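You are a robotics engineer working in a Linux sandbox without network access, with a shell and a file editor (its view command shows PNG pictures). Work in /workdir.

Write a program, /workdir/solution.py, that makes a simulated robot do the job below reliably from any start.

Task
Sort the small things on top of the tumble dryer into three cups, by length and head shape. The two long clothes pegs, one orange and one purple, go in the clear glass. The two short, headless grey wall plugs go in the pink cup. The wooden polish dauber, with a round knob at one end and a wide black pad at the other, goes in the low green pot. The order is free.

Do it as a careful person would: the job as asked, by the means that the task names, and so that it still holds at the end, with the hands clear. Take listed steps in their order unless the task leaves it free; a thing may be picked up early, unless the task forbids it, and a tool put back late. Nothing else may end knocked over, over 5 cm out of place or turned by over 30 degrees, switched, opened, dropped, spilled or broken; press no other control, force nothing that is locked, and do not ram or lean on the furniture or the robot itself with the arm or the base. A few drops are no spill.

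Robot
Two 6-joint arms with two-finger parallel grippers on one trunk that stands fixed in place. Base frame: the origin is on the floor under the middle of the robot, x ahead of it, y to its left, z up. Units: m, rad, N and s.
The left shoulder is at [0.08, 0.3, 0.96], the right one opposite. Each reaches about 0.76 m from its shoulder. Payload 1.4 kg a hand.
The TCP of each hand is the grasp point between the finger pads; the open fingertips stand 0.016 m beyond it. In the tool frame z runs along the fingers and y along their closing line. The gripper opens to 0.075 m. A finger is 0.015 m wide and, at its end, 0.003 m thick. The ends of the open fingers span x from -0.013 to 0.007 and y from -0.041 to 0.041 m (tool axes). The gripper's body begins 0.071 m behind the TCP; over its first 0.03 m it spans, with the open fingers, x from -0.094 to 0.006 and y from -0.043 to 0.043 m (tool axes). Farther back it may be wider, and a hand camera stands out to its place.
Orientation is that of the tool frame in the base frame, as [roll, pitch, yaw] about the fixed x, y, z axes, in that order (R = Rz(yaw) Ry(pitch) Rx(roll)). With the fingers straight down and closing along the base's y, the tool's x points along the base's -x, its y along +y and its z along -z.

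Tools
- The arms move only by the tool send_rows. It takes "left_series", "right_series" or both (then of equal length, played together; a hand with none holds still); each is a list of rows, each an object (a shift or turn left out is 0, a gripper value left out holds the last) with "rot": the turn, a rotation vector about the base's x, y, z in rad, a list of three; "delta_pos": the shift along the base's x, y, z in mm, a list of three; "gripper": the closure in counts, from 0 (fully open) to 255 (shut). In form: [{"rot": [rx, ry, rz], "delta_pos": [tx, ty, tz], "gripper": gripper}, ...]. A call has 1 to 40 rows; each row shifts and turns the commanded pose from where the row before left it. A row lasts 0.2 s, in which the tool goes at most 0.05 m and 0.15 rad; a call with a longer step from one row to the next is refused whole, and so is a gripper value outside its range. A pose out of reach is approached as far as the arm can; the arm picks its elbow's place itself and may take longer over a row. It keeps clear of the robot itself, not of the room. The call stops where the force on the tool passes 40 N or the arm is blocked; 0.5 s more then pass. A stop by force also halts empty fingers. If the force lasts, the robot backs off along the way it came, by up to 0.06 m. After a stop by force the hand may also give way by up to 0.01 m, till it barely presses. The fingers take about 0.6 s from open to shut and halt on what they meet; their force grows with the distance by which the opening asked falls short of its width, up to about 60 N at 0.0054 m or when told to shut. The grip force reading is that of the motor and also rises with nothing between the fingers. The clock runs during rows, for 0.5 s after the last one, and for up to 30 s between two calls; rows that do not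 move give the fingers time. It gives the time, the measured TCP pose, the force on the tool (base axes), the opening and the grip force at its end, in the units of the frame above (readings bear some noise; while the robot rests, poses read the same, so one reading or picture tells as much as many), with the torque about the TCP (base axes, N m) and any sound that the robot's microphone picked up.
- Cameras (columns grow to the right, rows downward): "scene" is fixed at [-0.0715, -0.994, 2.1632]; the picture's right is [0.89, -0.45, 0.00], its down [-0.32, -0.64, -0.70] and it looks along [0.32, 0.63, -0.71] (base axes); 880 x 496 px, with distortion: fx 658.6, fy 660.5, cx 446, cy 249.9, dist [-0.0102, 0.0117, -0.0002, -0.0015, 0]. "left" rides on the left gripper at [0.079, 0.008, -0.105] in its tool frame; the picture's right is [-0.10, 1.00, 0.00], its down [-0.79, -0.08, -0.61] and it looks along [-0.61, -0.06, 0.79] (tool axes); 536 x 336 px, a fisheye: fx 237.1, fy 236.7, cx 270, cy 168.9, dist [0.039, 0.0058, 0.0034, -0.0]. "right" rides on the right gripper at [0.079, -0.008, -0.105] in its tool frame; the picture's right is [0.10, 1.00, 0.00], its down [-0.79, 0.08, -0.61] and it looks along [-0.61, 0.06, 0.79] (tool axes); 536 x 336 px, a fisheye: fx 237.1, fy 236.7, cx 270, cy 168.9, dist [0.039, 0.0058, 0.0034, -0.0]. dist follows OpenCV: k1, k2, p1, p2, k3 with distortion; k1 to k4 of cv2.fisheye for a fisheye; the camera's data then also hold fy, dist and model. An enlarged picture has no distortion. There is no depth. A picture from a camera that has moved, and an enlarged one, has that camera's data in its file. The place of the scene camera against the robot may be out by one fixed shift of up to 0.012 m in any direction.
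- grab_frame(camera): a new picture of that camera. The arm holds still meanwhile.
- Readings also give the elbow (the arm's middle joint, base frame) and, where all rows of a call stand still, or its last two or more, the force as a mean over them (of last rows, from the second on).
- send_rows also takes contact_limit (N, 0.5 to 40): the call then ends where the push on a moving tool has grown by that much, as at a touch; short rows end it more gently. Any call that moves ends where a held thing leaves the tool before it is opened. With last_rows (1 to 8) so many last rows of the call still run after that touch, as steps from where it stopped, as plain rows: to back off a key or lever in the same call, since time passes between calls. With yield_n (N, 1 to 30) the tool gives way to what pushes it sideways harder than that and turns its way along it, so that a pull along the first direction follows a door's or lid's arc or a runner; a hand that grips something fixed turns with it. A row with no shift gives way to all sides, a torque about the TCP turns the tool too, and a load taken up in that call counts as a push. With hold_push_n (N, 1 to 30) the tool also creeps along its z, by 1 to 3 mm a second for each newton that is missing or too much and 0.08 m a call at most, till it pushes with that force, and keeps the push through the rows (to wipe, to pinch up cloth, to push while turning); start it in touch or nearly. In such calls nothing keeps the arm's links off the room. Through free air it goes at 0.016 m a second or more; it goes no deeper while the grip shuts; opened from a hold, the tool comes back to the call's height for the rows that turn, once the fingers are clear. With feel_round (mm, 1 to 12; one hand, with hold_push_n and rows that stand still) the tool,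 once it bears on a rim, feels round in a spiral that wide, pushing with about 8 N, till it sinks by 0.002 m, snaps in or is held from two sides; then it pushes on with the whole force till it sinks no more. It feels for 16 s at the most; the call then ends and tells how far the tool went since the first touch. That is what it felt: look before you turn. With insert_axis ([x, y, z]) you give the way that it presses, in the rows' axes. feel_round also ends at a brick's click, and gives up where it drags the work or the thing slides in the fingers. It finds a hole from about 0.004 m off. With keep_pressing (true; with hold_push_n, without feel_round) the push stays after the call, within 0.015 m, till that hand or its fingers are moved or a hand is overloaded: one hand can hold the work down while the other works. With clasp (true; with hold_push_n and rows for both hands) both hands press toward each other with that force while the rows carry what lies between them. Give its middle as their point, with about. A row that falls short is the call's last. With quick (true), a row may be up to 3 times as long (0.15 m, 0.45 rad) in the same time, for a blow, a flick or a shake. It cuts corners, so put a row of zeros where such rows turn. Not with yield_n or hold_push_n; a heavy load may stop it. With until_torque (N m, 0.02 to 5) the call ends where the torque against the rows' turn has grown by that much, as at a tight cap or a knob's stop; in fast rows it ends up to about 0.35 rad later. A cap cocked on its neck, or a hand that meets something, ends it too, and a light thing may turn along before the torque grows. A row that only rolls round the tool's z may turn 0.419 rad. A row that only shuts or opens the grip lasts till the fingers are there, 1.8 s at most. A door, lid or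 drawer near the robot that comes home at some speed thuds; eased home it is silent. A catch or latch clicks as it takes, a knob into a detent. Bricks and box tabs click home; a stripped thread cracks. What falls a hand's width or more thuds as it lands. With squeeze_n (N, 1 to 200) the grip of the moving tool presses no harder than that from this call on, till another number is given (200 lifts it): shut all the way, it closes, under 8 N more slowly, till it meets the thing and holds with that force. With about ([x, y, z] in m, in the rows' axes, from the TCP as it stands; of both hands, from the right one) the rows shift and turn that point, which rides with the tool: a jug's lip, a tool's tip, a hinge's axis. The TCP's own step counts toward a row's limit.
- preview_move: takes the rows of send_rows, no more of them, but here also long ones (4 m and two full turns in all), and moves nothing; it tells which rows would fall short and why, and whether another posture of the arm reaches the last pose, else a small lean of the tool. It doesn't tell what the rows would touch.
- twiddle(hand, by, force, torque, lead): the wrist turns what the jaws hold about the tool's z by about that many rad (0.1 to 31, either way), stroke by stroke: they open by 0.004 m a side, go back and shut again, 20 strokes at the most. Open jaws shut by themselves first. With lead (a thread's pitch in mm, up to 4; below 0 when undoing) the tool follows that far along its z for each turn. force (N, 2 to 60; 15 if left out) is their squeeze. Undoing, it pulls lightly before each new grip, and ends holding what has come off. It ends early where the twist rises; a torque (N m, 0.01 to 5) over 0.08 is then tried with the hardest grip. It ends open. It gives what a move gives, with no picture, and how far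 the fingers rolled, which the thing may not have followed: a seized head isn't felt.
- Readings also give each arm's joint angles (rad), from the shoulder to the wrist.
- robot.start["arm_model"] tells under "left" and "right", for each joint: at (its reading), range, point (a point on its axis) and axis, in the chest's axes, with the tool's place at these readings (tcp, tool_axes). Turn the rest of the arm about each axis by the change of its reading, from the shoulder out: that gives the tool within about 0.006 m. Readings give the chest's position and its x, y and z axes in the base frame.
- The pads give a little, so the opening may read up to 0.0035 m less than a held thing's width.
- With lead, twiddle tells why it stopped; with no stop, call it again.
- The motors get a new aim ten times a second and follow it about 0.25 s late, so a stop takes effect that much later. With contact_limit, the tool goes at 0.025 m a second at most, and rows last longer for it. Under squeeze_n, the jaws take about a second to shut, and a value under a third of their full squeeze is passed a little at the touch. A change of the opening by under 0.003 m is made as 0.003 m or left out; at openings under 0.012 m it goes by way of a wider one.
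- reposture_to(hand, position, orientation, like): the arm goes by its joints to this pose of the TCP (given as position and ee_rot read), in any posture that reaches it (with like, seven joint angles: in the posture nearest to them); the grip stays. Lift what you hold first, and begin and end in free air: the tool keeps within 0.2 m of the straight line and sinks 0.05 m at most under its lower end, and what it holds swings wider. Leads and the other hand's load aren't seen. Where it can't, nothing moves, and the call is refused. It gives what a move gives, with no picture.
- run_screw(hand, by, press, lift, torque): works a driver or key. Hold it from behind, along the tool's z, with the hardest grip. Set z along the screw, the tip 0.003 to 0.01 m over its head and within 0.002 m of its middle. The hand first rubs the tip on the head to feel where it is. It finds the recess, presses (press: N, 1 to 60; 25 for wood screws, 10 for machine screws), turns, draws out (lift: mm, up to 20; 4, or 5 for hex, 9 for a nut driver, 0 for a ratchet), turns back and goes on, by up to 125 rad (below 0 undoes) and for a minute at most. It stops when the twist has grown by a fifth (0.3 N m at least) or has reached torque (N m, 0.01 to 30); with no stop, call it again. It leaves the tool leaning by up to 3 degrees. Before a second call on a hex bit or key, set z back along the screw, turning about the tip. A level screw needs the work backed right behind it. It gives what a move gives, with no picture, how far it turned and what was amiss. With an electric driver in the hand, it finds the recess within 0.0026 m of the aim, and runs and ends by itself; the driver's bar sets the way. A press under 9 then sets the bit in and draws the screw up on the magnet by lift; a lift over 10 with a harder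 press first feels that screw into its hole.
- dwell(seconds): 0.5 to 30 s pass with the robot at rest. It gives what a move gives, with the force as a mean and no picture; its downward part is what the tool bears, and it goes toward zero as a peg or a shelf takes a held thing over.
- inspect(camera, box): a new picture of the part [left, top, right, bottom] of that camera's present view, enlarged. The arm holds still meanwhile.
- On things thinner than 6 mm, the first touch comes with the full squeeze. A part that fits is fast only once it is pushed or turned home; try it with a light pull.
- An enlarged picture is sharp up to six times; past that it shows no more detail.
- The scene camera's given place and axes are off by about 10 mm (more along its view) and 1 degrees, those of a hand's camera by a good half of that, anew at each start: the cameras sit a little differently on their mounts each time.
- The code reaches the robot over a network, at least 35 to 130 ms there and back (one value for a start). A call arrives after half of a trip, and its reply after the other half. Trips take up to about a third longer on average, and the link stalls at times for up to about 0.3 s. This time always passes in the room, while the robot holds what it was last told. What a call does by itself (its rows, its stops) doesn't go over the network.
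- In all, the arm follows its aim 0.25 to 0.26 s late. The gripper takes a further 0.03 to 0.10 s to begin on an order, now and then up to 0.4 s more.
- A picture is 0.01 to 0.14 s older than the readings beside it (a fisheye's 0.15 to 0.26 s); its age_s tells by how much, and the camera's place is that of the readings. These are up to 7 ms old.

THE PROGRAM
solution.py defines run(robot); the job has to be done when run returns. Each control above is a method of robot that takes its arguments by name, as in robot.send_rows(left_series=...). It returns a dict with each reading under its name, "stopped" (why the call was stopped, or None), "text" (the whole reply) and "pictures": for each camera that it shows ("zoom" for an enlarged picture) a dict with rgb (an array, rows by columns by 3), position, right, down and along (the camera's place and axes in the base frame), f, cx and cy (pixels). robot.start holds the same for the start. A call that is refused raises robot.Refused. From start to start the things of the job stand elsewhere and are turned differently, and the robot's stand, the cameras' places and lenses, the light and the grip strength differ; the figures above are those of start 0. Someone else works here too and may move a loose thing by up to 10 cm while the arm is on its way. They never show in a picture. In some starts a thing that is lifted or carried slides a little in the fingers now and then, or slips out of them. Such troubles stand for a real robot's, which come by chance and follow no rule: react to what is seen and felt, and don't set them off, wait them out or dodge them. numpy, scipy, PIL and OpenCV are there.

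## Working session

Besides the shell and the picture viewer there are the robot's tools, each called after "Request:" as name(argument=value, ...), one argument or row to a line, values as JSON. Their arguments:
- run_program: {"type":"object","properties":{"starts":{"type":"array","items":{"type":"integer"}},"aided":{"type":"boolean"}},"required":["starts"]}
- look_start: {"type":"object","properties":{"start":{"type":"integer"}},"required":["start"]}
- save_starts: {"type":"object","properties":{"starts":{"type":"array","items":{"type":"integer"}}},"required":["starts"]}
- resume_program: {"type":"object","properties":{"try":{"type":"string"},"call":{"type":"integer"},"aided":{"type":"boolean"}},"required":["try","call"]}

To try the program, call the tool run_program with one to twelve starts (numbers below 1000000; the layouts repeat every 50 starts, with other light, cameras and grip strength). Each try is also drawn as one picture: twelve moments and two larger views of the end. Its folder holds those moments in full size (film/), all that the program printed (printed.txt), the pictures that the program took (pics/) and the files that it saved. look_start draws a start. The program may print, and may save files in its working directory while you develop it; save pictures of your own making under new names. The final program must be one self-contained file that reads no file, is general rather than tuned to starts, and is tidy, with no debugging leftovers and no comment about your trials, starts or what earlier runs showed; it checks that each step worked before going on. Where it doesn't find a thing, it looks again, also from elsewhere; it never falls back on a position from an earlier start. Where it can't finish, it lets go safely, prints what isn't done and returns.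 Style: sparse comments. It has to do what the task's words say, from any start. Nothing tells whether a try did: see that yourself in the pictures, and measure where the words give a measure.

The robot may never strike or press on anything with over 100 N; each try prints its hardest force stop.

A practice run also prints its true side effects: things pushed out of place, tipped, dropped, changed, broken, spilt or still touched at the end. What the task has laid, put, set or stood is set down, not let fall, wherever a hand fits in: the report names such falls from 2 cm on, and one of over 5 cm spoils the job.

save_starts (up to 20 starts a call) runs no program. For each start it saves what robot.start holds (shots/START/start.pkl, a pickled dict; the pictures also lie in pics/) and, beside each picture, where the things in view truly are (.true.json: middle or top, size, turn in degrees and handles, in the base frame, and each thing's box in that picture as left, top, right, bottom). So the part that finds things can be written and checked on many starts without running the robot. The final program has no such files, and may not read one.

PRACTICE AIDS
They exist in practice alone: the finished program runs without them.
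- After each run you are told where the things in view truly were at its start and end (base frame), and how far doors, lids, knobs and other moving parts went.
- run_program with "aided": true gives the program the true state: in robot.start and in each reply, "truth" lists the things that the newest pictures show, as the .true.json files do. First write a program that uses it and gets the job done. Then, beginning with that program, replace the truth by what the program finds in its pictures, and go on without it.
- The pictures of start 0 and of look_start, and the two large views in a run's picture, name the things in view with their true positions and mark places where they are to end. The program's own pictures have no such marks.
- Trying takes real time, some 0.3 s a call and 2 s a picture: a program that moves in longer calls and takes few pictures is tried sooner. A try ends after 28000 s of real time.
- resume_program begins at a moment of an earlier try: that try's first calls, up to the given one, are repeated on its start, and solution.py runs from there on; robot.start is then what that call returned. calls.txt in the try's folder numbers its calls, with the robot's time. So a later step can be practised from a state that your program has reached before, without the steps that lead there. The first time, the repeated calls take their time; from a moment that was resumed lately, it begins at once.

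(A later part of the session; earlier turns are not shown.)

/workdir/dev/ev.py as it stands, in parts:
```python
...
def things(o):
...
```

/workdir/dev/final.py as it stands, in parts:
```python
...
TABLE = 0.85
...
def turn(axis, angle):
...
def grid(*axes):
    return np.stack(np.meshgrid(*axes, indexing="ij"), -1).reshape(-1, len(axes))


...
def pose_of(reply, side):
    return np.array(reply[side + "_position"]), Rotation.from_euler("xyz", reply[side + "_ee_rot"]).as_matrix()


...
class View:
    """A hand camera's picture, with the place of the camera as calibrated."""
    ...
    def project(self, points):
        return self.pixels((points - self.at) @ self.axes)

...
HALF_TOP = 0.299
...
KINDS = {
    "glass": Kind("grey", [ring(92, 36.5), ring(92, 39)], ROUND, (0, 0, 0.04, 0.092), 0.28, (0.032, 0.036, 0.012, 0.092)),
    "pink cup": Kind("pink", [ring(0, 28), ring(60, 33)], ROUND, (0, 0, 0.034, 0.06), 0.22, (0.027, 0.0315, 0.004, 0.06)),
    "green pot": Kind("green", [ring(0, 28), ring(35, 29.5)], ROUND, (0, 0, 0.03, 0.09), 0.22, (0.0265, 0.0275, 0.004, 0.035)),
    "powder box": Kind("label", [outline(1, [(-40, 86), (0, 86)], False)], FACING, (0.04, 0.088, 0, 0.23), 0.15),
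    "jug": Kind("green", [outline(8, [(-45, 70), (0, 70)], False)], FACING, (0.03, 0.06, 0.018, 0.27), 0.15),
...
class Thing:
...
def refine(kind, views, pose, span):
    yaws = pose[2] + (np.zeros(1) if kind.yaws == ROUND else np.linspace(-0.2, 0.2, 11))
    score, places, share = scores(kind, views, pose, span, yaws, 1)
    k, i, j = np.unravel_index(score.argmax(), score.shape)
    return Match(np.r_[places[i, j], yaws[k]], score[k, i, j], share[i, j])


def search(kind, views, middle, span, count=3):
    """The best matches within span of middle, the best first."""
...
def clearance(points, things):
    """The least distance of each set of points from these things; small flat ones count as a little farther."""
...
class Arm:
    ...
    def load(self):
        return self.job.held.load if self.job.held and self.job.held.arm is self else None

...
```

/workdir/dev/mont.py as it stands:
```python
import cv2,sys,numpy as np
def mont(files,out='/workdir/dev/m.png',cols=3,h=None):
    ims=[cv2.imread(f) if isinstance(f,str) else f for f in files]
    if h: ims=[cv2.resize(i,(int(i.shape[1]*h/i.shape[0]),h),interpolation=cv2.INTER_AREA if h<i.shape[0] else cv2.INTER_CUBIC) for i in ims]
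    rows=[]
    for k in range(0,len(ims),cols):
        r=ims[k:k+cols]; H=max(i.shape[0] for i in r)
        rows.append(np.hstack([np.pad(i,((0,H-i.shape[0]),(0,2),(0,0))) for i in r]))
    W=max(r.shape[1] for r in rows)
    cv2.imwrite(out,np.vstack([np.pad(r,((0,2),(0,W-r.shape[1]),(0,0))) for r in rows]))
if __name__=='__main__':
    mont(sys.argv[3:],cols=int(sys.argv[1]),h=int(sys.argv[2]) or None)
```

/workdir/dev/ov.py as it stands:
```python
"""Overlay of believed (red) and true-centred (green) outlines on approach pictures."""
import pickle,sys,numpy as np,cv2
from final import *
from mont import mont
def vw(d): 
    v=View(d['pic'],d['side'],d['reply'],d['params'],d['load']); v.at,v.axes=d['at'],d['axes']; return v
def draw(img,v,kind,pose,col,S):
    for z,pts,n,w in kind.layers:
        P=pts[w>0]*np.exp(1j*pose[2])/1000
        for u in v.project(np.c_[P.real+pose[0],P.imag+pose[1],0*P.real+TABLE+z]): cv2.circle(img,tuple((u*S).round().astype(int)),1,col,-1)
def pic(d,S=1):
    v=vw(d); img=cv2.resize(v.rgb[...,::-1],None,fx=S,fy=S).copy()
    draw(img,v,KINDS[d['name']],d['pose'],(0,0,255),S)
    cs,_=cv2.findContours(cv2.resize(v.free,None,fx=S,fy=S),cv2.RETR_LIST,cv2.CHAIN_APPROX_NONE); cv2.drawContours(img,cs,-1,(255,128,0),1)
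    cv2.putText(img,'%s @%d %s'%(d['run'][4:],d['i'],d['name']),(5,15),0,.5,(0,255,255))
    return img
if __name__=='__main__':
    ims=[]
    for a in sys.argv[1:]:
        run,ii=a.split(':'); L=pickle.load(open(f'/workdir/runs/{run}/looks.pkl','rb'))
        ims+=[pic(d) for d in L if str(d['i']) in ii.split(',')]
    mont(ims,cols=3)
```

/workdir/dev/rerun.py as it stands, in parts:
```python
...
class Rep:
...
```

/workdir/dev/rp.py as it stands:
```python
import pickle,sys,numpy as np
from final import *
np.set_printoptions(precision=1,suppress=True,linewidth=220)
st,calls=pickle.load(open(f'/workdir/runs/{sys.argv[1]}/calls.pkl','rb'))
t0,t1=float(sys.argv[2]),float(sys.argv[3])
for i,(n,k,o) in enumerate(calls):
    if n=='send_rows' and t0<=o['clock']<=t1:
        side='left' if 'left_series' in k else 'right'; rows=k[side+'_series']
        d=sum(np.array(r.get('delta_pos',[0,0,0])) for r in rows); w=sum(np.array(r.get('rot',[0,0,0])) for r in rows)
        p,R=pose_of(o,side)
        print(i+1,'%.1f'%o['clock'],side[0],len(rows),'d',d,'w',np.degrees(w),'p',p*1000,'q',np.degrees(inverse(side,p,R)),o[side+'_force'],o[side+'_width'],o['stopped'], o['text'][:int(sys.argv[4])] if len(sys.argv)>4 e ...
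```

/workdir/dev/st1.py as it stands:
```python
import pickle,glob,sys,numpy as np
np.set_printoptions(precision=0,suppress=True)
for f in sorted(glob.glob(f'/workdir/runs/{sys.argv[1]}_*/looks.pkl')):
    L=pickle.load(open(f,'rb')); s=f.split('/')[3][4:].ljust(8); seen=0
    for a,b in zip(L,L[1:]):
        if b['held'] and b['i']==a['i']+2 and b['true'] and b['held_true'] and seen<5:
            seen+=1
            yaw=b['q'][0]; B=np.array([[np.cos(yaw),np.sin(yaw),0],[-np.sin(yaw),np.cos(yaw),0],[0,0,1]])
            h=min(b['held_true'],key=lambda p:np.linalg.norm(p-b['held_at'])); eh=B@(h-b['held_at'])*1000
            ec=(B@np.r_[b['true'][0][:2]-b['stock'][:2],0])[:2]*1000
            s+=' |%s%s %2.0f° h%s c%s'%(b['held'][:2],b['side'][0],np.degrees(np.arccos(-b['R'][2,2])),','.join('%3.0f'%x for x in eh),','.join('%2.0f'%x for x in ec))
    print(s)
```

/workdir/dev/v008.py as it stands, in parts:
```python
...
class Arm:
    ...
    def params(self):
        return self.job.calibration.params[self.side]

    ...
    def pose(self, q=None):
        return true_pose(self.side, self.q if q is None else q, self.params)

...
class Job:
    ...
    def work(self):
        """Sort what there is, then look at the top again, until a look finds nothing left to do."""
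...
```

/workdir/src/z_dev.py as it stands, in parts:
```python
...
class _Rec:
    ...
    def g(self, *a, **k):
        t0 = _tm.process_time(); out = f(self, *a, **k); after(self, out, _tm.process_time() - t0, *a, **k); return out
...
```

View /workdir/dev/m.png

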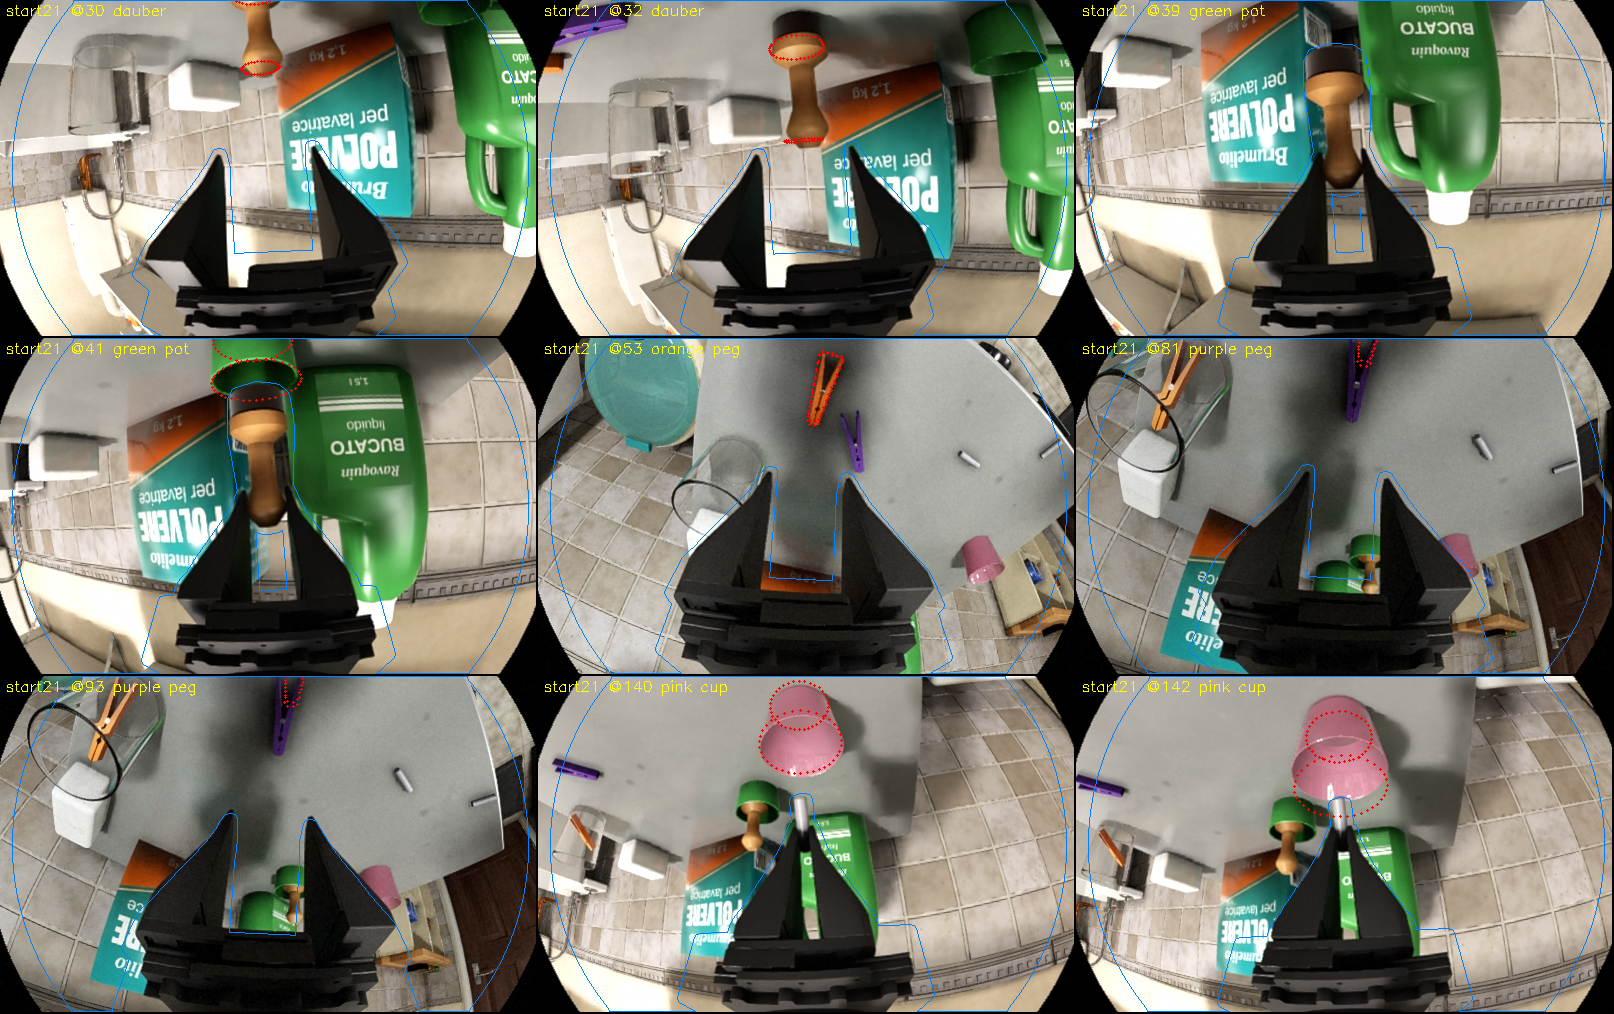

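```bash
cd /workdir/dev; python rp.py 008_start21 0 10000 | awk '($1>=78 && $1<=93)||($1>=138 && $1<=146)' | cut -c1-200; python - <<'EOF'
import pickle,numpy as np
from final import *
from ev import things
np.set_printoptions(precision=1,suppress=True)
st,calls=pickle.load(open('/workdir/runs/008_start21/calls.pkl','rb'))
print(calls[80][2].keys(), calls[80][2]['text'][:600])
print({k:v for k,v in calls[80][2]['pictures']['right'].items() if k!='rgb'})
for i in (53,55,62,64,81,87,93,140,142):
    o=calls[i-1][2]; side=calls[i-1][1]['camera']; pic=o['pictures'][side]; p,R=pose_of(calls[i-2][2],side)
    print(i,R.T@(pic['position']-p)*1000,pic.get('age_s'),things(o).get('purple clothes peg'),things(o).get('dose cup'))
EOF
```

```text
78 148.1 r 9 d [-1.  -0.2 89.1] w [ 0.3 -1.5  0.2] p [ 573.3 -227.6 1032.4] q [  8.1  11.1 102.9   1.2  -1.5   4.8] [-0.3, -0.2, -2.5] 0.0262 None 
79 150.4 r 8 d [-60.8 137.8 -43.8] w [-17.9  40.4  30.1] p [ 525.4  -84.1 1009.5] q [24.5 48.8 29.  76.   3.6 -9.1] [-10.2, -4.0, -5.7] 0.0262 None 
80 151.4 r 1 d [0 0 0] w [0. 0. 0.] p [ 537.2  -78.7 1007.2] q [24.4 49.6 28.7 73.1  3.8 -9.2] [-9.8, -4.5, -8.3] 0.0443 None 
82 155.2 r 14 d [-57.8 -43.3   6.6] w [-42.6 -24.1  86.1] p [ 458.3 -132.  1006.5] q [  30.6   10.4   94.1   50.4   -5.4 -102.3] [4.3, 3.1, 3.2] 0.0443 None 
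84 157.0 r 4 d [-46.5  38.1  69.5] w [-8.7 -7.4 -8.5] p [ 408.6  -96.8 1076.5] q [ 46.2  11.2  80.9  67.  -25.6 -84.6] [-2.1, -2.6, -1.8] 0.0443 None 
86 160.8 r 13 d [ 83.5  -9.4 -79. ] w [ 47.   14.4 -82.8] p [ 496.4 -103.1  997.2] q [26.  44.6 38.2 78.1 -2.8 -7.8] [-9.9, -3.6, -4.9] 0.0443 None 
88 163.8 r 10 d [-99.9  12.5  45.6] w [-42.5  -1.4  59.3] p [ 392.9  -90.7 1038.6] q [ 48.2  26.9  65.6  82.6 -28.1 -52.4] [5.5, 6.5, 4.2] 0.0443 None 
90 165.9 r 6 d [ 63.2 -59.3 -32.4] w [29.8 14.3 -9.5] p [ 453.1 -152.5 1010.9] q [ 23.5  26.2  64.8  75.6   5.9 -62.3] [-5.5, -2.0, -2.5] 0.0443 None 
92 168.8 r 8 d [ 54.8  59.7 -11.7] w [ 12.9   2.  -50.7] p [ 535.8  -81.7 1016.8] q [24.3 48.6 28.5 73.7  3.5 -9.1] [-10.6, -5.2, -5.7] 0.0443 None 
138 261.4 l 6 d [-1.6  1.4 84.5] w [0.6 1.4 0.1] p [453.8  28.1 993.5] q [ -24.6   34.8   60.9   74.8  -15.  -108.6] [-8.1, 4.6, -3.0] 0.0074 None 
139 265.9 l 19 d [124.2 158.   15.8] w [ 37.  -48.3 -87.3] p [ 577.8  182.2 1006.4] q [-13.2  50.3  27.9  72.4   0.4   3.1] [5.3, -1.2, 2.3] 0.0074 None 
141 267.6 l 5 d [ -0.3   0.1 -40.8] w [ 0.2  0.8 -0. ] p [579.1 182.2 964.6] q [-13.2  46.1  45.3  60.4   0.5   3.2] [7.8, -2.3, 3.6] 0.0074 None 
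143 268.7 l 2 d [-10.2   2.3  -3.2] w [-0.   0.3  0. ] p [566.8 185.  953.3] q [-13.2  42.7  53.5  56.7   0.5   3.2] [8.0, -2.5, 1.3] 0.0074 None 
144 269.7 l 2 d [ 1.7 -0.3 10.1] w [-0.2 -0.8  0. ] p [567.4 185.  960.5] q [-13.2  42.2  52.9  57.2   0.5   3.3] [0.1, 0.1, -2.6] 0.0074 None 
145 271.9 l 8 d [ -0.8  -0.1 -69.5] w [0.3 1.6 0.1] p [569.1 185.1 905.1] q [-13.1  41.9  66.   44.2   0.4   3.3] [2.6, -1.1, 0.5] 0.0074 None 
146 273.3 l 4 d [ -0.2  -0.8 -11.8] w [0.1 0.1 0.2] p [569.4 185.  896.7] q [-13.2  42.   67.8  42.1   0.6   3.2] [4.8, -1.2, 2.0] 0.0074 None 
dict_keys(['stopped', 'text', 'taken', 'truth', 'pictures']) taken
{'position': array([ 0.4, -0.2,  1.1]), 'right': array([-0.6,  0.8, -0.1]), 'down': array([0.3, 0.3, 0.9]), 'along': array([ 0.7,  0.6, -0.4]), 'f': 237.1, 'cx': 270.0, 'cy': 168.9, 'fy': 236.7, 'dist': array([ 0.,  0.,  0., -0.]), 'model': 'fisheye', 'age_s': 0.193}
53 [  79.3   -7.9 -105.1] 0.182 [(array([ 505., -115.,  855.]), 0)] [(array([577., 187.,   0.]), 0)]
55 [  79.3   -8.  -105.1] 0.195 [(array([ 505., -115.,  855.]), 0)] [(array([577., 187.,   0.]), 0)]
62 [  79.4   -7.7 -104.9] 0.196 [(array([ 505., -115.,  855.]), 0)] [(array([577., 187.,   0.]), 0)]
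64 [  79.3   -7.9 -105.1] 0.172 [(array([ 505., -115.,  855.]), 0)] [(array([577., 187.,   0.]), 0)]
81 [  78.4   -7.4 -104.9] 0.193 [(array([ 505., -115.,  855.]), 0)] [(array([577., 187.,   0.]), 0)]
87 [  79.2   -7.8 -105.1] 0.169 [(array([ 505., -115.,  855.]), 0)] [(array([577., 187.,   0.]), 0)]
93 [  80.5   -7.7 -100.2] 0.176 [(array([ 505., -115.,  855.]), 0)] [(array([577., 187.,   0.]), 0)]
140 [  79.4    8.  -104.8] 0.214 [(array([ 505., -115.,  855.]), 0)] [(array([577., 187.,   0.]), 0)]
142 [  80.9    8.  -104.2] 0.229 [(array([ 505., -115.,  855.]), 0)] [(array([577., 187.,   0.]), 0)]
```

```bash
cd /workdir/dev; cat > hov.py <<'EOF'
import pickle,glob,sys,numpy as np,cv2
from final import *
from ov import vw
from mont import mont
ims=[]
for f in sorted(glob.glob('/workdir/runs/008_*/looks.pkl')):
    L=pickle.load(open(f,'rb'))
    for d in L:
        if d['name']=='plug' and d['p'][2]<.93:
            v=vw(d); g=grid(np.arange(-.035,.035,.0006),np.arange(-.035,.035,.0006),[0]); n=int(len(g)**.5)
            uv=v.project(g@turn(2,d['pose'][2]).T+np.r_[d['pose'][:2],TABLE+.004]).reshape(n,n,2).astype(np.float32)
            im=cv2.remap(v.rgb[...,::-1],uv,None,cv2.INTER_LINEAR).copy(); m=refine(KINDS['plug'],[v],d['pose'],.016)
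            e=min(np.linalg.norm(t[:2]-d['pose'][:2]) for t in d['true'])*1000 if d['true'] else 99
            cv2.putText(im,'%s@%d'%(d['run'][9:],d['i']),(2,10),0,.35,(0,255,255)); cv2.putText(im,'%.2f e%.0f'%(m.score,e),(2,112),0,.35,(0,255,255)); ims.append(im)
mont(ims,cols=11); print(len(ims))
EOF
python hov.py; grep -h "STOCK" ../runs/008_*/log.txt | wc -l
```

```text
27
71
```

View /workdir/dev/m.png

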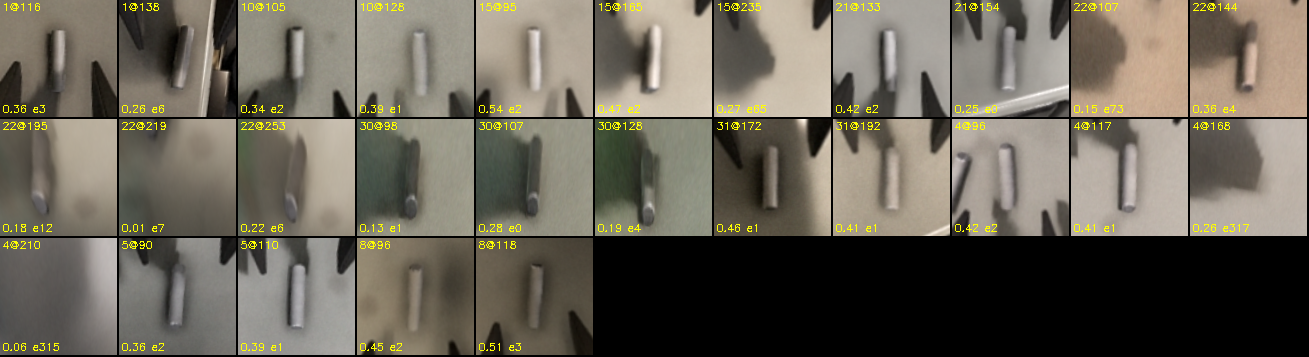

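```bash
cd /workdir/dev; cat > rerun2.py <<'EOF'
import pickle,sys,importlib,numpy as np
from rerun import *
def surveys(run,ver,limit=300):
    M=importlib.import_module(ver); r=Rep(run); r.calls=r.calls[:limit]; j=M.Job(r); out=[]
    g=M.Job.take_stock; pf=M.Job.picture
    def pic(j,arm):
        v=pf(j,arm); v.src=(r.calls[r.i-1][2]['pictures'][arm.side],arm.side,{k:x for k,x in j.reply.items() if k not in('pictures','truth')},r.calls[r.i-1][2].get('truth')); return v
    def ts(j,views,**k):
        g(j,views,**k)
        if out and out[-1]['i']==r.i: out.pop()
        T={}
        for v in views:
            for n,l in things({'truth':v.src[3]}).items():
                for p,t in l:
                    if not any(np.linalg.norm(p/1000-q)<.002 for q in T.get(n,[])): T.setdefault(n,[]).append(p/1000)
        out.append(dict(run=run,i=r.i,middle=j.middle,true=T,views=[(*v.src[:3],j.calibration.params[v.side].copy(),v.at,v.axes) for v in views],
                        found=[(t.name,None if t.pose is None else t.pose.copy(),t.done) for t in [*j.fixtures.values(),*j.items]]))
    M.Job.take_stock=ts; M.Job.picture=pic
    try: j.work()
    except End: pass
    M.Job.take_stock=g; M.Job.picture=pf
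    return out
if __name__=='__main__':
    for run in sys.argv[2:]:
        S=surveys(run,sys.argv[1]); pickle.dump(S,open(f'/workdir/runs/{run}/surveys.pkl','wb')); print(run,[s['i'] for s in S],flush=True)
EOF
df -h /workdir | tail -1; export OMP_NUM_THREADS=1 OPENBLAS_NUM_THREADS=1
(timeout 570 python rerun2.py v008 008_start1 008_start10 008_start15 008_start21 008_start22 > /tmp/a.txt 2>&1 &
timeout 570 python rerun2.py v008 008_start30 008_start31 008_start4 008_start5 008_start8 > /tmp/b.txt 2>&1; wait); cat /tmp/a.txt /tmp/b.txt
```

```text
/dev/vda        252G  3.9G   78G   5% /
008_start1 [26, 188]
008_start10 [26, 167]
Looking again: stopped in row 1 (left hand): the force on the tool passed its limit at 40 N (the readings are from after the stop); the commanded pose is now the measured one
Looking again: stopped in row 2 (left hand): the force on the tool passed its limit at 40 N (the readings are from after the stop); the commanded pose is now the measured one
Looking again: stopped in row 7 (left hand): the force on the tool passed its limit at 40 N (the readings are from after the stop); the commanded pose is now the measured one
Looking again: the fingers missed the plug
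008_start15 [26, 137, 159, 207, 229, 263, 285]
Looking again: the purple peg does not stay in its place
Looking again: the purple peg does not stay in its place
Looking again: the purple peg does not stay in its place
Looking again: stopped in row 7 (right hand): the force on the tool passed its limit at 40 N (the readings are from after the stop); the commanded pose is now the measured one
Looking again: stopped in row 6 (right hand): the force on the tool passed its limit at 40 N (the readings are from after the stop); the commanded pose is now the measured one
008_start21 [26, 127, 221, 269, 298]
Looking again: the fingers missed the plug
Looking again: the plug does not stay in its place
Looking again: the pink cup is out of reach with this grasp
008_start22 [26, 138, 248, 289]
008_start30 [26, 171]
Looking again: the fingers missed the dauber
Looking again: the glass does not stay in its place
008_start31 [26, 61, 166, 274]
Looking again: the fingers missed the plug
Looking again: the plug is not to be seen
Looking again: the plug is not to be seen
008_start4 [26, 156, 196, 249, 289]
008_start5 [26, 148]
008_start8 [26, 157]
```

```bash
cd /workdir/dev; cat > sv.py <<'EOF'
import pickle,glob,sys,numpy as np,cv2
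from final import *
import final as F
def surveys(pat='008'):
    for f in sorted(glob.glob(f'/workdir/runs/{pat}_*/surveys.pkl')):
        for s in pickle.load(open(f,'rb')):
            V=[]
            for pic,side,rep,params,at,axes in s['views']:
                v=View(pic,side,rep,params); v.at,v.axes=at,axes; V.append(v)
            s['V']=V; yield s
def ortho(views,z=0.004,res=.001,corner=(.33,-.32),size=(.55,.64)):
    g=grid(corner[0]+np.arange(0,size[0],res),corner[1]+np.arange(0,size[1],res),[TABLE+z]); n=len(np.arange(0,size[0],res)); g=g.reshape(n,-1,3)
    tot=0;W=0
    for v in views:
        uv=v.project(g).astype(np.float32); w=cv2.remap(v.free,uv,None,cv2.INTER_NEAREST)*((v.at[2]-TABLE)/np.linalg.norm(g-v.at,axis=-1)**3)**2
        tot=tot+w[...,None]*cv2.remap(v.rgb[...,::-1],uv,None,cv2.INTER_LINEAR); W=W+w
    return (tot/(W[...,None]+1e-9)).astype(np.uint8)[::-1,::-1].copy()
EOF
cat > t7.py <<'EOF'
from sv import *
import time
k=KINDS['plug']
for s in surveys():
    t0=time.time(); others=[Thing(n,KINDS[n],p) for n,p,d in s['found'] if p is not None and n!='plug']
    true=[p for p in s['true'].get('grey wall plug',[]) if not any(np.linalg.norm(p[:2]-c[:2])<.035 for c in s['true']['dose cup'])]
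    out=''
    for m in search(k,s['V'],s['middle'],HALF_TOP,5):
        e=min([np.linalg.norm(p[:2]-m.pose[:2]) for p in true]+[1])*1000
        if clearance(np.r_[m.pose[:2],TABLE][None],others)>.008 and np.abs(m.pose[:2]-s['middle']).max()<HALF_TOP:
            out+=' T%.2f(%.0f)'%(m.score,e) if e<12 else ' f%.2f'%m.score+('@%d,%d'%tuple(m.pose[:2]*1000) if m.score>.17 else '')
    print(s['run'][4:],s['i'],len(true),out,flush=True)
EOF
export OMP_NUM_THREADS=1 OPENBLAS_NUM_THREADS=1; time python t7.py
```

```text
start1 26 2  T0.53(1) T0.27(3) f0.24@558,-4 f0.19@611,112 f0.18@541,-18
start1 188 0  f0.19@876,-89 f0.18@543,-17 f0.16
start10 26 2  T0.45(1) T0.41(1) f0.20@487,-287
start10 167 0  f0.16 f0.16 f0.13 f0.13 f0.12
start15 26 2  T0.44(1) T0.37(2) f0.20@525,1 f0.12
start15 137 2  T0.42(2) T0.41(2) f0.15
start15 159 2  T0.48(4) T0.34(1) f0.15 f0.15
start15 207 2  T0.43(1) T0.41(3) f0.17@524,5
start15 229 2  T0.46(2) T0.39(2) f0.24@370,305 f0.24@352,265 f0.23@352,286
start15 263 2  T0.47(1) T0.38(2) f0.18@918,87 f0.18@526,5
start15 285 2  T0.50(1) T0.41(2) f0.20@347,-273 f0.19@544,-251 f0.19@546,-273
start21 26 2  T0.46(0) f0.33@529,-12 T0.30(3) f0.19@478,-286 f0.16
start21 127 2  T0.44(2) T0.29(1) f0.25@528,-10 f0.17 f0.14
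start21 221 0  f0.26@528,-9 f0.15 f0.14 f0.13
start21 269 0  f0.23@529,-9 f0.18@478,-286 f0.17@692,301 f0.16 f0.14
start21 298 0  f0.19@529,-8 f0.16 f0.15 f0.15 f0.15
start22 26 2  T0.38(1) T0.27(4) f0.16 f0.15
start22 138 2  T0.32(3) T0.29(4) f0.16 f0.15
start22 248 1  T0.34(2) f0.17@529,0 f0.17 f0.16 f0.15
start22 289 1  T0.39(3) f0.25@528,3 f0.16 f0.13
start30 26 2  T0.39(1) T0.29(4) f0.18@963,-160 f0.14
start30 171 0  f0.18@519,-14 f0.16 f0.15 f0.14
start31 26 2  T0.44(2) T0.43(1) f0.17@517,4 f0.15 f0.15
start31 61 2  T0.46(1) T0.44(1) f0.22@517,8 f0.16 f0.16
start31 166 2  T0.47(1) T0.45(2) f0.17@524,26 f0.14 f0.13
start31 274 0  f0.19@516,7 f0.15 f0.15 f0.15
start4 26 2  T0.43(0) T0.40(0) f0.18@547,-18 f0.17@536,-39
start4 156 0  f0.29@518,-2 f0.19@533,-40 f0.18@544,-20 f0.17@546,17 f0.16
start4 196 0  f0.27@520,-2 f0.18@533,-39 f0.16 f0.16 f0.15
start4 249 0  f0.30@520,-3 f0.18@534,-39 f0.17@546,-20 f0.16 f0.15
start4 289 0  f0.28@521,-2 f0.16 f0.16 f0.15
start5 26 2  T0.52(4) T0.49(1) f0.19@532,-49 f0.19@520,-13
start5 148 0  f0.23@520,-10 f0.21@533,-49 f0.18@545,-30 f0.15
start8 26 2  T0.49(1) T0.45(2) f0.17
start8 157 0  f0.17@367,-238 f0.16 f0.13 f0.13
real	0m15.266s
user	0m15.533s
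sys	0m0.671s
```

```bash
cd /workdir/dev; cat > t8.py <<'EOF'
from sv import *
from mont import mont
ims=[]
for s in surveys():
    if (s['run'][4:],s['i']) in (('start4',156),('start21',26),('start22',26)):
        c={'start4':(.518,-.002),'start21':(.529,-.012)}.get(s['run'][4:]) or max(s['true']['grey wall plug'],key=lambda p:p[0])[:2]
        for v in s['V']:
            g=grid(c[0]+np.arange(-.04,.04,.0007),c[1]+np.arange(-.04,.04,.0007),[TABLE+.004]); n=int(len(g)**.5); uv=v.project(g).reshape(n,n,2).astype(np.float32)
            im=cv2.remap(v.rgb[...,::-1],uv,None,cv2.INTER_LINEAR); im[cv2.remap(v.free,uv,None,cv2.INTER_NEAREST)==0,2]=0; ims.append(im[::-1,::-1].copy())
mont(ims,cols=10)
EOF
python t8.py
```

```text
(no output)
```

View /workdir/dev/m.png

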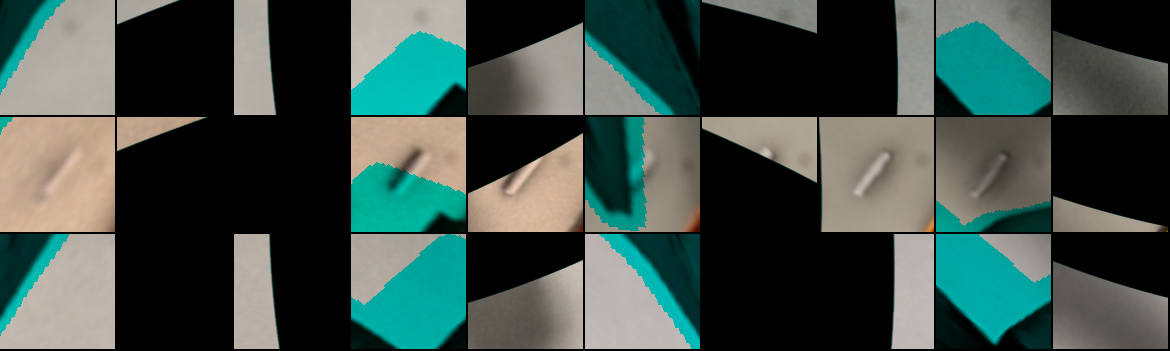

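```bash
cd /workdir/dev; cat > t9.py <<'EOF'
from sv import *
from ov import vw
import itertools
S=list(surveys())
for s in S:
    for v in s['V']: v.cues={'plain':v.cues['plain'],'u8':v.rgb.mean(2).astype(np.uint8)}; v.rgb=None
H=[]
for f in sorted(glob.glob('/workdir/runs/008_*/looks.pkl')):
    for d in pickle.load(open(f,'rb')):
        if d['name']=='plug':
            v=vw(d); v.cues={'plain':v.cues['plain'],'u8':v.rgb.mean(2).astype(np.uint8)}; v.rgb=None
            e=min(np.linalg.norm(t[:2]-d['pose'][:2]) for t in d['true'])*1000 if d['true'] else 99
            if (d['run'][9:],d['i']) in (('22',219),('22',217)): continue
            H.append((v,d['pose'],e,d['p'][2]<.93,d['run'][9:]+'@%d'%d['i'],d['true']))
def make(mode,K,thr,sig=.8):
  def edge_field(views, cue, z, corner, size):
    cells = np.asarray(size) // 8
    nodes = grid(*[corner[k] + (8 * np.arange(-1, cells[k] + 1) + 3.5) / 1000 for k in (0, 1)], [z]).reshape(*cells + 2, 3)
    def fine(a): return cv2.resize(a.astype(np.float32), None, fx=8, fy=8)[8:-8, 8:-8]
    total, seen = np.zeros(8 * cells, np.complex64), np.zeros(8 * cells, np.float32)
    for v in views:
        uv, reach = fine(v.project(nodes)), np.linalg.norm(nodes - v.at, axis=-1)
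        sharpness = np.clip(v.focal[0] ** 2 * (v.at[2] - z - 0.01) / reach ** 3 / 1e6, 0, 1)
        weight = fine(sharpness) * cv2.erode(cv2.remap(v.free, uv, None, cv2.INTER_NEAREST), np.ones((5, 5)))
        image = cv2.GaussianBlur(cv2.remap(v.cues[cue], uv, None, cv2.INTER_LINEAR), None, sig)
        if mode=='g': image -= cv2.GaussianBlur(image, None, 4)
        elif mode=='m': image -= cv2.medianBlur((45*image).astype(np.uint8),K)/np.float32(45)
        elif mode=='mb': image -= cv2.GaussianBlur(cv2.medianBlur((45*image).astype(np.uint8),K)/np.float32(45),None,.7)
        elif mode=='w':
            r=np.abs(image - cv2.medianBlur((45*image+.5).astype(np.uint8),K)/np.float32(45)); r=cv2.GaussianBlur(cv2.dilate(r,np.ones((5,5))),None,1)
        slope = (cv2.Sobel(image, -1, 0, 1) + 1j * cv2.Sobel(image, -1, 1, 0)) / 8
        slope /= np.sqrt(slope.real ** 2 + slope.imag ** 2 + thr ** 2)
        if mode=='w': slope*=np.clip(r/.06,0,1)
        slope *= cv2.erode(1 - cv2.remap(v.coloured, uv, None, cv2.INTER_NEAREST), np.ones((3, 3)))
        total += weight * (slope * slope); seen += weight
    total /= seen + 0.05
    return cv2.GaussianBlur(total.real, None, 1) + 1j * cv2.GaussianBlur(total.imag, None, 1), seen / (seen + 0.05)
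  return edge_field
def test(k,label,detail=False):
    T=[];Fs=[];E=[]
    for s in S:
        others=[Thing(n,KINDS[n],p) for n,p,d in s['found'] if p is not None and n!='plug']
        true=[p for p in s['true'].get('grey wall plug',[]) if not any(np.linalg.norm(p[:2]-c[:2])<.035 for c in s['true']['dose cup'])]
        n=0
        for m in search(k,s['V'],s['middle'],HALF_TOP,4):
            e=min([np.linalg.norm(p[:2]-m.pose[:2]) for p in true]+[1])*1000
            if clearance(np.r_[m.pose[:2],TABLE][None],others)>.008 and np.abs(m.pose[:2]-s['middle']).max()<HALF_TOP-.005:
                if e<12: T.append(m.score); E.append(e); n+=1
                elif e>25: Fs.append((round(float(m.score),2),s['run'][9:],*(m.pose[:2]*1000).astype(int).tolist()))
        T+=[0]*(len(true)-n)
    ht=[];hf=[];rng=np.random.default_rng(0)
    for v,pose,e,low,name,true in H:
        if not low: continue
        m=refine(k,[v],pose,.016)
        (ht if e<15 else hf).append((round(float(m.score),2),name))
    print(label,'survey true',np.sort(T)[:5].round(2),'med %.2f'%np.median(T),'err %.1f %.1f'%(np.mean(E),max(E)),'false',sorted(Fs)[::-1][:3])
    print('    hover true',sorted(ht)[:5],'med',np.median([x[0] for x in ht]),'false',sorted(hf)[::-1][:3],flush=True)
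np.set_printoptions(precision=2)
if __name__=='__main__':
  for a in [('g',0,.02),('m',21,.02),('mb',21,.02),('mb',15,.015),('w',21,.02)]:
    F.edge_field=make(*a); test(KINDS['plug'],a)
EOF
export OMP_NUM_THREADS=1 OPENBLAS_NUM_THREADS=1; time python t9.py
```

```text
('g', 0, 0.02) survey true [0.27 0.27 0.29 0.29 0.29] med 0.42 err 2.0 4.5 false [(0.33, '21', 529, -12), (0.3, '4', 520, -3), (0.29, '4', 518, -2)]
    hover true [(0.13, '30@98'), (0.18, '22@195'), (0.19, '30@128'), (0.22, '22@253'), (0.25, '21@154')] med 0.375 false [(0.27, '15@235'), (0.26, '4@168'), (0.15, '22@107')]
('m', 21, 0.02) survey true [0.29 0.31 0.31 0.34 0.34] med 0.40 err 2.0 5.0 false [(0.17, '22', 868, -212), (0.16, '5', 800, -208), (0.16, '22', 866, -211)]
    hover true [(0.16, '30@98'), (0.17, '22@253'), (0.19, '21@154'), (0.19, '30@128'), (0.2, '22@195')] med 0.385 false [(0.25, '15@235'), (0.22, '4@168'), (0.12, '22@107')]
('mb', 21, 0.02) survey true [0.29 0.31 0.31 0.33 0.35] med 0.40 err 2.0 5.0 false [(0.17, '22', 868, -212), (0.17, '22', 866, -211), (0.17, '1', 876, -91)]
    hover true [(0.15, '30@98'), (0.18, '22@253'), (0.19, '21@154'), (0.19, '22@195'), (0.19, '30@128')] med 0.385 false [(0.26, '15@235'), (0.23, '4@168'), (0.13, '22@107')]
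('mb', 15, 0.015) survey true [0.32 0.32 0.35 0.35 0.37] med 0.44 err 1.9 4.1 false [(0.16, '22', 869, -211), (0.16, '21', 913, -187), (0.15, '31', 517, -2)]
    hover true [(0.09, '30@98'), (0.17, '22@253'), (0.17, '30@128'), (0.18, '22@195'), (0.22, '1@138')] med 0.415 false [(0.19, '15@235'), (0.15, '4@168'), (0.09, '22@107')]
('w', 21, 0.02) survey true [0.23 0.24 0.28 0.29 0.33] med 0.37 err 2.1 8.5 false [(0.27, '15', 352, 286), (0.24, '8', 547, 190), (0.24, '1', 573, 10)]
    hover true [(0.12, '22@195'), (0.15, '22@253'), (0.18, '21@154'), (0.18, '30@128'), (0.22, '1@138')] med 0.355 false [(0.4, '4@168'), (0.27, '22@107'), (0.27, '15@235')]
real	1m3.205s
user	1m5.143s
sys	0m2.889s
```

```bash
cd /workdir/dev; python st1.py 008; cat > mv.py <<'EOF'
"""Jumps of things that the hand did not cause."""
import pickle,glob,sys,numpy as np
from ev import things
np.set_printoptions(precision=0,suppress=True)
for f in sorted(glob.glob(f'/workdir/runs/{sys.argv[1]}_*/calls.pkl')):
    st,calls=pickle.load(open(f,'rb')); last={}; out=''
    for i,(n,k,o) in enumerate(calls):
        if 'left_position' in o: hands=[np.array(o[s+'_position'])*1000 for s in('left','right')]; ws=[o[s+'_width'] for s in('left','right')]
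        for nm,l in things(o).items():
            for p,t in l:
                L=last.setdefault(nm,[])
                if L and min(np.linalg.norm((p-q)[:2]) for q in L)>15 and not(nm=='grey wall plug' and len(L)<2):
                    d=[np.linalg.norm((h-p)[:2]) for h in hands]; h=int(np.argmin(d))
                    if p[2]<(896 if 'dauber' in nm else 858) and (ws[h]>.03 or nm in('dose cup','travel pot','tooth glass','salt block')) and not any(np.linalg.norm((p-c)[:2])<35 for m in ('dose cup','travel pot','tooth glass') if m!=nm for c in last.get(m,[])):
                        q=min(L,key=lambda q:np.linalg.norm((hands[h]-q)[:2])); out+=' | @%d %s %.0fmm hand%s'%(i+1,nm,np.linalg.norm((p-q)[:2]),hands[h]-q)
                if not any(np.linalg.norm((p-q)[:2])<15 for q in L): L.append(p)
    print(f.split('/')[3],out)
EOF
python mv.py '00[78]'
```

```text
start1   |dal 27° h  3, -3,  3 c-0,-2 |orr 58° h -4, -5, -7 c-2,-1 |pur 58° h  1, -5, 18 c-2,-1 |pur 58° h  4, -4, 19 c-2,-1 |pur 58° h -0, -1, -3 c-2,-1
start10  |dal 75° h  2, -1,  5 c 1,-2 |orr 57° h -1, -4,  1 c-2,-1 |pur 57° h -3, -6,  0 c-2,-1 |pll 58° h -3, -3, -2 c 2,-1 |pll 60° h -4, -3, -0 c 1, 1
start15  |dal 67° h-18, -0,  1 c-0, 1 |orr 51° h -4, -4, -1 c-1, 1 |pur 41° h -1, -3,  0 c-1, 1 |pll 53° h -9, -2,  7 c 2,-2 |pll 54° h -9, -4,  1 c 5,-2
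start21  |dal 54° h -7, -0,  3 c 4, 1 |orr 58° h -4, -2,  1 c 0, 1 |pll 24° h -4, -4, -4 c-1,-2 |pll 25° h -2, -3,  0 c-7,-3
start22  |dar 69° h -4,  1,  9 c-1,-1 |orr 54° h -0,  8, -1 c-0,-1 |pur 54° h -5, -2, -7 c 1,-1 |pll 46° h  4, -4, 21 c-2,-3 |pll 47° h  2, -0, 19 c-2,-3
start30  |dar 75° h  2,  1,  9 c 2, 3 |orr 57° h -2, -2,  5 c 1, 2 |pur 64° h -1, -2,  6 c 1, 2 |pll 69° h -6, -1, -0 c-0, 1 |pll 69° h -4,  3,  4 c-0, 1
start31  |orr 62° h  1,  6,  5 c 2,-0 |pur 72° h -4,  6,  2 c 2,-0 |pur 73° h -4,  7,  2 c 2,-0 |pur 72° h -3,  6,  3 c 2,-0 |pur 73° h -4,  4,  2 c 2,-0
start4   |dal 72° h  2,  0,  7 c 2, 0 |orr 75° h -2, -4, -3 c-1, 1 |pur 47° h -2, -7, -3 c-1, 1 |pll 34° h -3, -2, -2 c-0, 0 |pll 34° h -6, -2, -1 c-0, 0
start5   |dar 27° h -2, -0,  0 c-2,-0 |orr 48° h -4, -5, -1 c-1, 0 |pur 51° h -4,  6, -2 c-1, 0 |pll 34° h  2, -1,  0 c 1,-2 |pll 31° h -1, -3, -0 c 1,-2
start8   |dal 47° h -4,  1,  9 c-2,-1 |orr 35° h -2, -2, -3 c 0, 1 |pur 48° h -2, -4, -3 c 0, 1 |pll 35° h -8, -0, -3 c-2,-2 |pll 24° h -4,  0, -2 c-2,-2
007_start0 
007_start3 
008_start1 
008_start10  | @54 orange clothes peg 60mm hand[-22.   5.  38.]
008_start15  | @234 grey wall plug 67mm hand[ -6. -15.  14.]
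008_start21  | @45 travel pot 23mm hand[-17.  -2. 949.] | @54 orange clothes peg 51mm hand[17. 17. 37.]
008_start22  | @106 grey wall plug 78mm hand[  3. -11.  50.]
008_start30 
008_start31  | @86 purple clothes peg 92mm hand[16. -6. 46.]
008_start4 
008_start5 
008_start8 
```

```bash
cd /workdir/dev; cat t_plan.py; python rp.py 008_start15 0 10000 | awk '($1>=108 && $1<=115)||($1>=177 && $1<=184)||($1>=230 && $1<=240)' | cut -c1-170; grep -h "line" ../runs/008_start15/log.txt | head -0
```

```text
import sys,pickle,json,glob,time
from final import *
np.set_printoptions(precision=2,suppress=True,linewidth=200)
NAMES={'glass':'tooth glass','pink cup':'pink dosing cup','green pot':'green travel pot','dauber':'polish dauber','orange peg':'orange clothes peg','purple peg':'purple clothes peg','plug':'grey wall plug'}
def truth(ths):
    T={}
    for th in ths:
        for t in th or []:
            p=t.get('centre',t.get('top')); n={'dose cup':'pink dosing cup','travel pot':'green travel pot'}.get(t['name'],t['name'])
            if not any(np.hypot(p[0]-o['xy'][0],p[1]-o['xy'][1])<.012 for o in T.get(n,[])): t['xy']=np.array(p[:2]); T.setdefault(n,[]).append(t)
    return T
def tpose(name,t):
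    a=np.radians(t['yaw'])
    if 'peg' in name: return np.r_[t['xy']+.0045*np.array([np.sin(a),-np.cos(a)]),a+np.pi]
    return np.r_[t['xy'],a+np.pi/2 if name=='plug' else 0]
class R0: pass
def job_of(s):
    r=R0(); r.start=pickle.load(open(f'/workdir/shots/{s}/start.pkl','rb'))
    T=truth([(lambda d: d if isinstance(d,list) else d.get('things',d.get('truth')))(json.load(open(f))) for f in glob.glob(f'/workdir/shots/{s}/**/*.true.json',recursive=True)])
    j=Job(r); k=0
    for t in [*j.fixtures.values(),*j.items]:
        if t.name in NAMES and NAMES[t.name] in T:
            L=T[NAMES[t.name]]; i=k if t.name=='plug' else 0; k+=t.name=='plug'
            if i<len(L): t.pose=tpose(t.name,L[i])
    w=T['tumble dryer water tank'][0]['xy']; j.middle=np.array([w[0]-.068+.3,w[1]-.198+.01])
    return j
if __name__=='__main__':
  for s in range(int(sys.argv[1]),int(sys.argv[2])):
    if s==11: continue
    j=job_of(s); out=[]; t0=time.time()
    for t in j.items:
        if t.pose is None or j.cup_of(t).pose is None: continue
        p=j.plan(t)
        if p is None: out.append(t.name[:3]+' NONE'); continue
        r=p.release
        out.append('%s %s%s %2.0f %.1f'%(t.name[:3],p.arm.side[0],'H' if p.grip[3] else ' ',np.degrees(p.tilt),p.grasp.cost)+(' RELAY' if r is None else '>%2.0f %.1f f%2.0f'%(np.degrees(np.arccos(-r.R[2,2])),r.cost,1000*((placed(p.load,r.p,r.R))[:,2].min()-j.cup_of(t).kind.hollow[2]))))
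        t.done=True; t.pose=None
    print(s,'%.0fs'%(time.time()-t0),' | '.join(out))
108 206.7 l 8 d [ -3.5   0.4 111.5] w [-1.1 -9.7  0. ] p [ 733.6  216.9 1030.2] q [-6.2 58.5 26.7 31.8 -2.5 -2.8] [11.6, -1.2, 2.7] 0.0074 None 
109 210.7 l 17 d [-315.3 -223.2  -28.7] w [ 46.7  29.6 -64.2] p [ 424.3  -16.1 1018.2] q [-43.8  44.3  34.2  81.6  -0.6  36.6] [2.9, -3.1, 1.0] 0.0074 None 
110 212.9 l 8 d [   0.3   -0.3 -112.3] w [8.6 9.3 0.2] p [416.2  -6.9 908.6] q [-43.8  53.8  41.9  79.2  -0.5  36.9] [6.1, -6.9, 1.8] 0.0074 None 
111 214.9 l 7 d [ -0.    0.2 -34.5] w [ 0.5 -0.4  0.3] p [414.6  -6.6 871.7] q [-43.9  53.9  50.2  71.8  -0.3  36.6] [4.6, -4.4, 1.8] 0.0074 None 
112 215.9 l 1 d [0 0 0] w [0. 0. 0.] p [413.7  -6.  871.3] q [-43.9  53.7  50.6  71.7  -0.4  36.6] [-1.9, 1.7, -0.3] 0.0343 None 
113 217.4 l 5 d [-2.1  0.8 36.9] w [-0.3  0.7 -0. ] p [414.9  -6.6 913. ] q [-43.8  53.8  40.8  80.4  -0.5  36.6] [-6.3, 4.6, -2.2] 0.0343 None 
114 219.4 l 7 d [  0.8  -0.6 103.3] w [-8.8 -9.1  0. ] p [ 417.    -7.4 1006.2] q [-43.8  43.7  37.7  82.1  -0.4  36.7] [-1.8, 1.3, -2.1] 0.0343 None 
115 222.0 l 10 d [-63.  170.1  35.4] w [-19.7  25.5  65.3] p [ 352.2  164.1 1046.2] q [-14.   10.5  79.6  78.4 -20.1  -5.3] [5.5, -1.7, 3.6] 0.0343 None 
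177 331.5 l 3 d [ 2.5  0.3 13.5] w [ 0.1 -0.9 -0.1] p [744.  219.  981.4] q [-6.  63.8 25.9 30.  -2.2 -2.8] [-12.4, 1.2, -1.8] 0.0074 None 
178 332.3 l 2 d [ 1.3 -0.7 -5. ] w [ 0.1  0.1 -0.1] p [735.4 218.5 933.2] q [-6.2 66.4 27.4 31.8 -2.  -2.9] [2.6, 0.1, -2.5] 0.0074 stopped in row 2 (left hand): the forc
179 334.7 l 7 d [-3.6  0.4 97. ] w [-0.9 -8.5  0. ] p [ 733.9  219.6 1019.8] q [-6.1 59.3 26.7 32.2 -2.2 -2.8] [-6.1, 1.1, -1.2] 0.0074 stopped in row 7 (left hand): the 
180 338.8 l 17 d [-318.7 -225.7  -17.7] w [ 48.7  27.7 -66.9] p [ 421.7  -13.9 1022.6] q [-43.9  43.2  35.2  82.   -1.1  40.2] [9.1, -7.5, 4.9] 0.0074 None 
181 341.0 l 8 d [   1.7   -1.7 -103.4] w [7.8 8.4 0.6] p [416.9  -9.1 926.4] q [-44.1  51.7  41.5  79.8  -0.7  39.8] [3.8, -4.1, 1.4] 0.0074 None 
182 343.6 l 10 d [ -1.4   2.1 -49. ] w [1.7 1.  0. ] p [415.5  -8.9 875.6] q [-44.2  52.6  51.6  70.6  -0.5  39.8] [1.3, -1.3, 1.5] 0.0074 None 
183 344.6 l 1 d [0 0 0] w [0. 0. 0.] p [415.   -8.3 875.3] q [-44.2  52.8  51.3  71.1  -0.5  39.8] [-2.0, 2.8, -1.1] 0.0343 None 
184 346.2 l 5 d [-1.  -1.1 39.3] w [-0.7  0.3 -0.1] p [415.   -7.  914.9] q [-44.   53.1  41.8  80.   -0.7  39.8] [-9.4, 10.0, -3.5] 0.0343 None 
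230 431.1 r 14 d [ -84.8 -439.6   61.9] w [-54.4  -1.4  12.8] p [ 280.  -504.6 1050.6] q [-43.   -3.3  91.9  68.8   0.    0.2] [0.9, 0.8, -2.7] 0.0 None 
231 435.2 l 18 d [ 133.1 -513.8  -55.5] w [  12.3    8.  -126.4] p [ 411.4   -8.8 1002.8] q [-45.   41.9  41.9  80.4   0.8  39.9] [-5.0, 4.6, -3.9] 0.0 None 
232 436.2 l 1 d [0 0 0] w [0. 0. 0.] p [ 411.9   -8.4 1002.8] q [-45.   42.   41.7  80.5   0.8  40.3] [-5.8, 4.3, -1.9] 0.0339 None 
234 438.7 l 9 d [  3.4   3.6 -93.4] w [5.6 8.1 5.1] p [416.   -4.7 903.5] q [-44.   53.1  44.5  77.4   0.7  36.3] [5.4, -4.9, 2.2] 0.0339 None 
236 440.6 l 6 d [  7.5  -6.2 -22.4] w [ 0.1  1.5 11.4] p [424.1 -12.3 886.3] q [-43.1  59.6  36.   79.4   0.5  26.2] [-9.1, 8.4, -1.8] 0.0339 None 
237 442.2 l 5 d [  1.4  -0.7 -12.9] w [-0.7 -0.8  0.2] p [425.5 -12.  871.8] q [-43.   59.   40.5  75.4   0.6  26.1] [5.3, -7.3, 3.5] 0.0339 None 
238 444.8 l 1 d [0 0 0] w [0. 0. 0.] p [426.2 -13.  872.2] q [-42.8  58.5  41.3  74.6   0.2  25.8] [-2.7, 1.6, 1.2] 0.0 None 
239 445.8 l 1 d [0 0 0] w [0. 0. 0.] p [426.3 -13.1 873. ] q [-42.9  58.7  40.8  74.9   0.3  25.8] [-5.0, 5.6, -0.2] 0.0339 None 
240 447.1 l 4 d [ 0.2 -0.  28. ] w [0.3 0.6 0.2] p [456.8 -39.7 906.9] q [-42.7  62.   26.7  76.1   0.2  25.7] [-11.3, 10.2, -5.4] 0.0339 None 
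```

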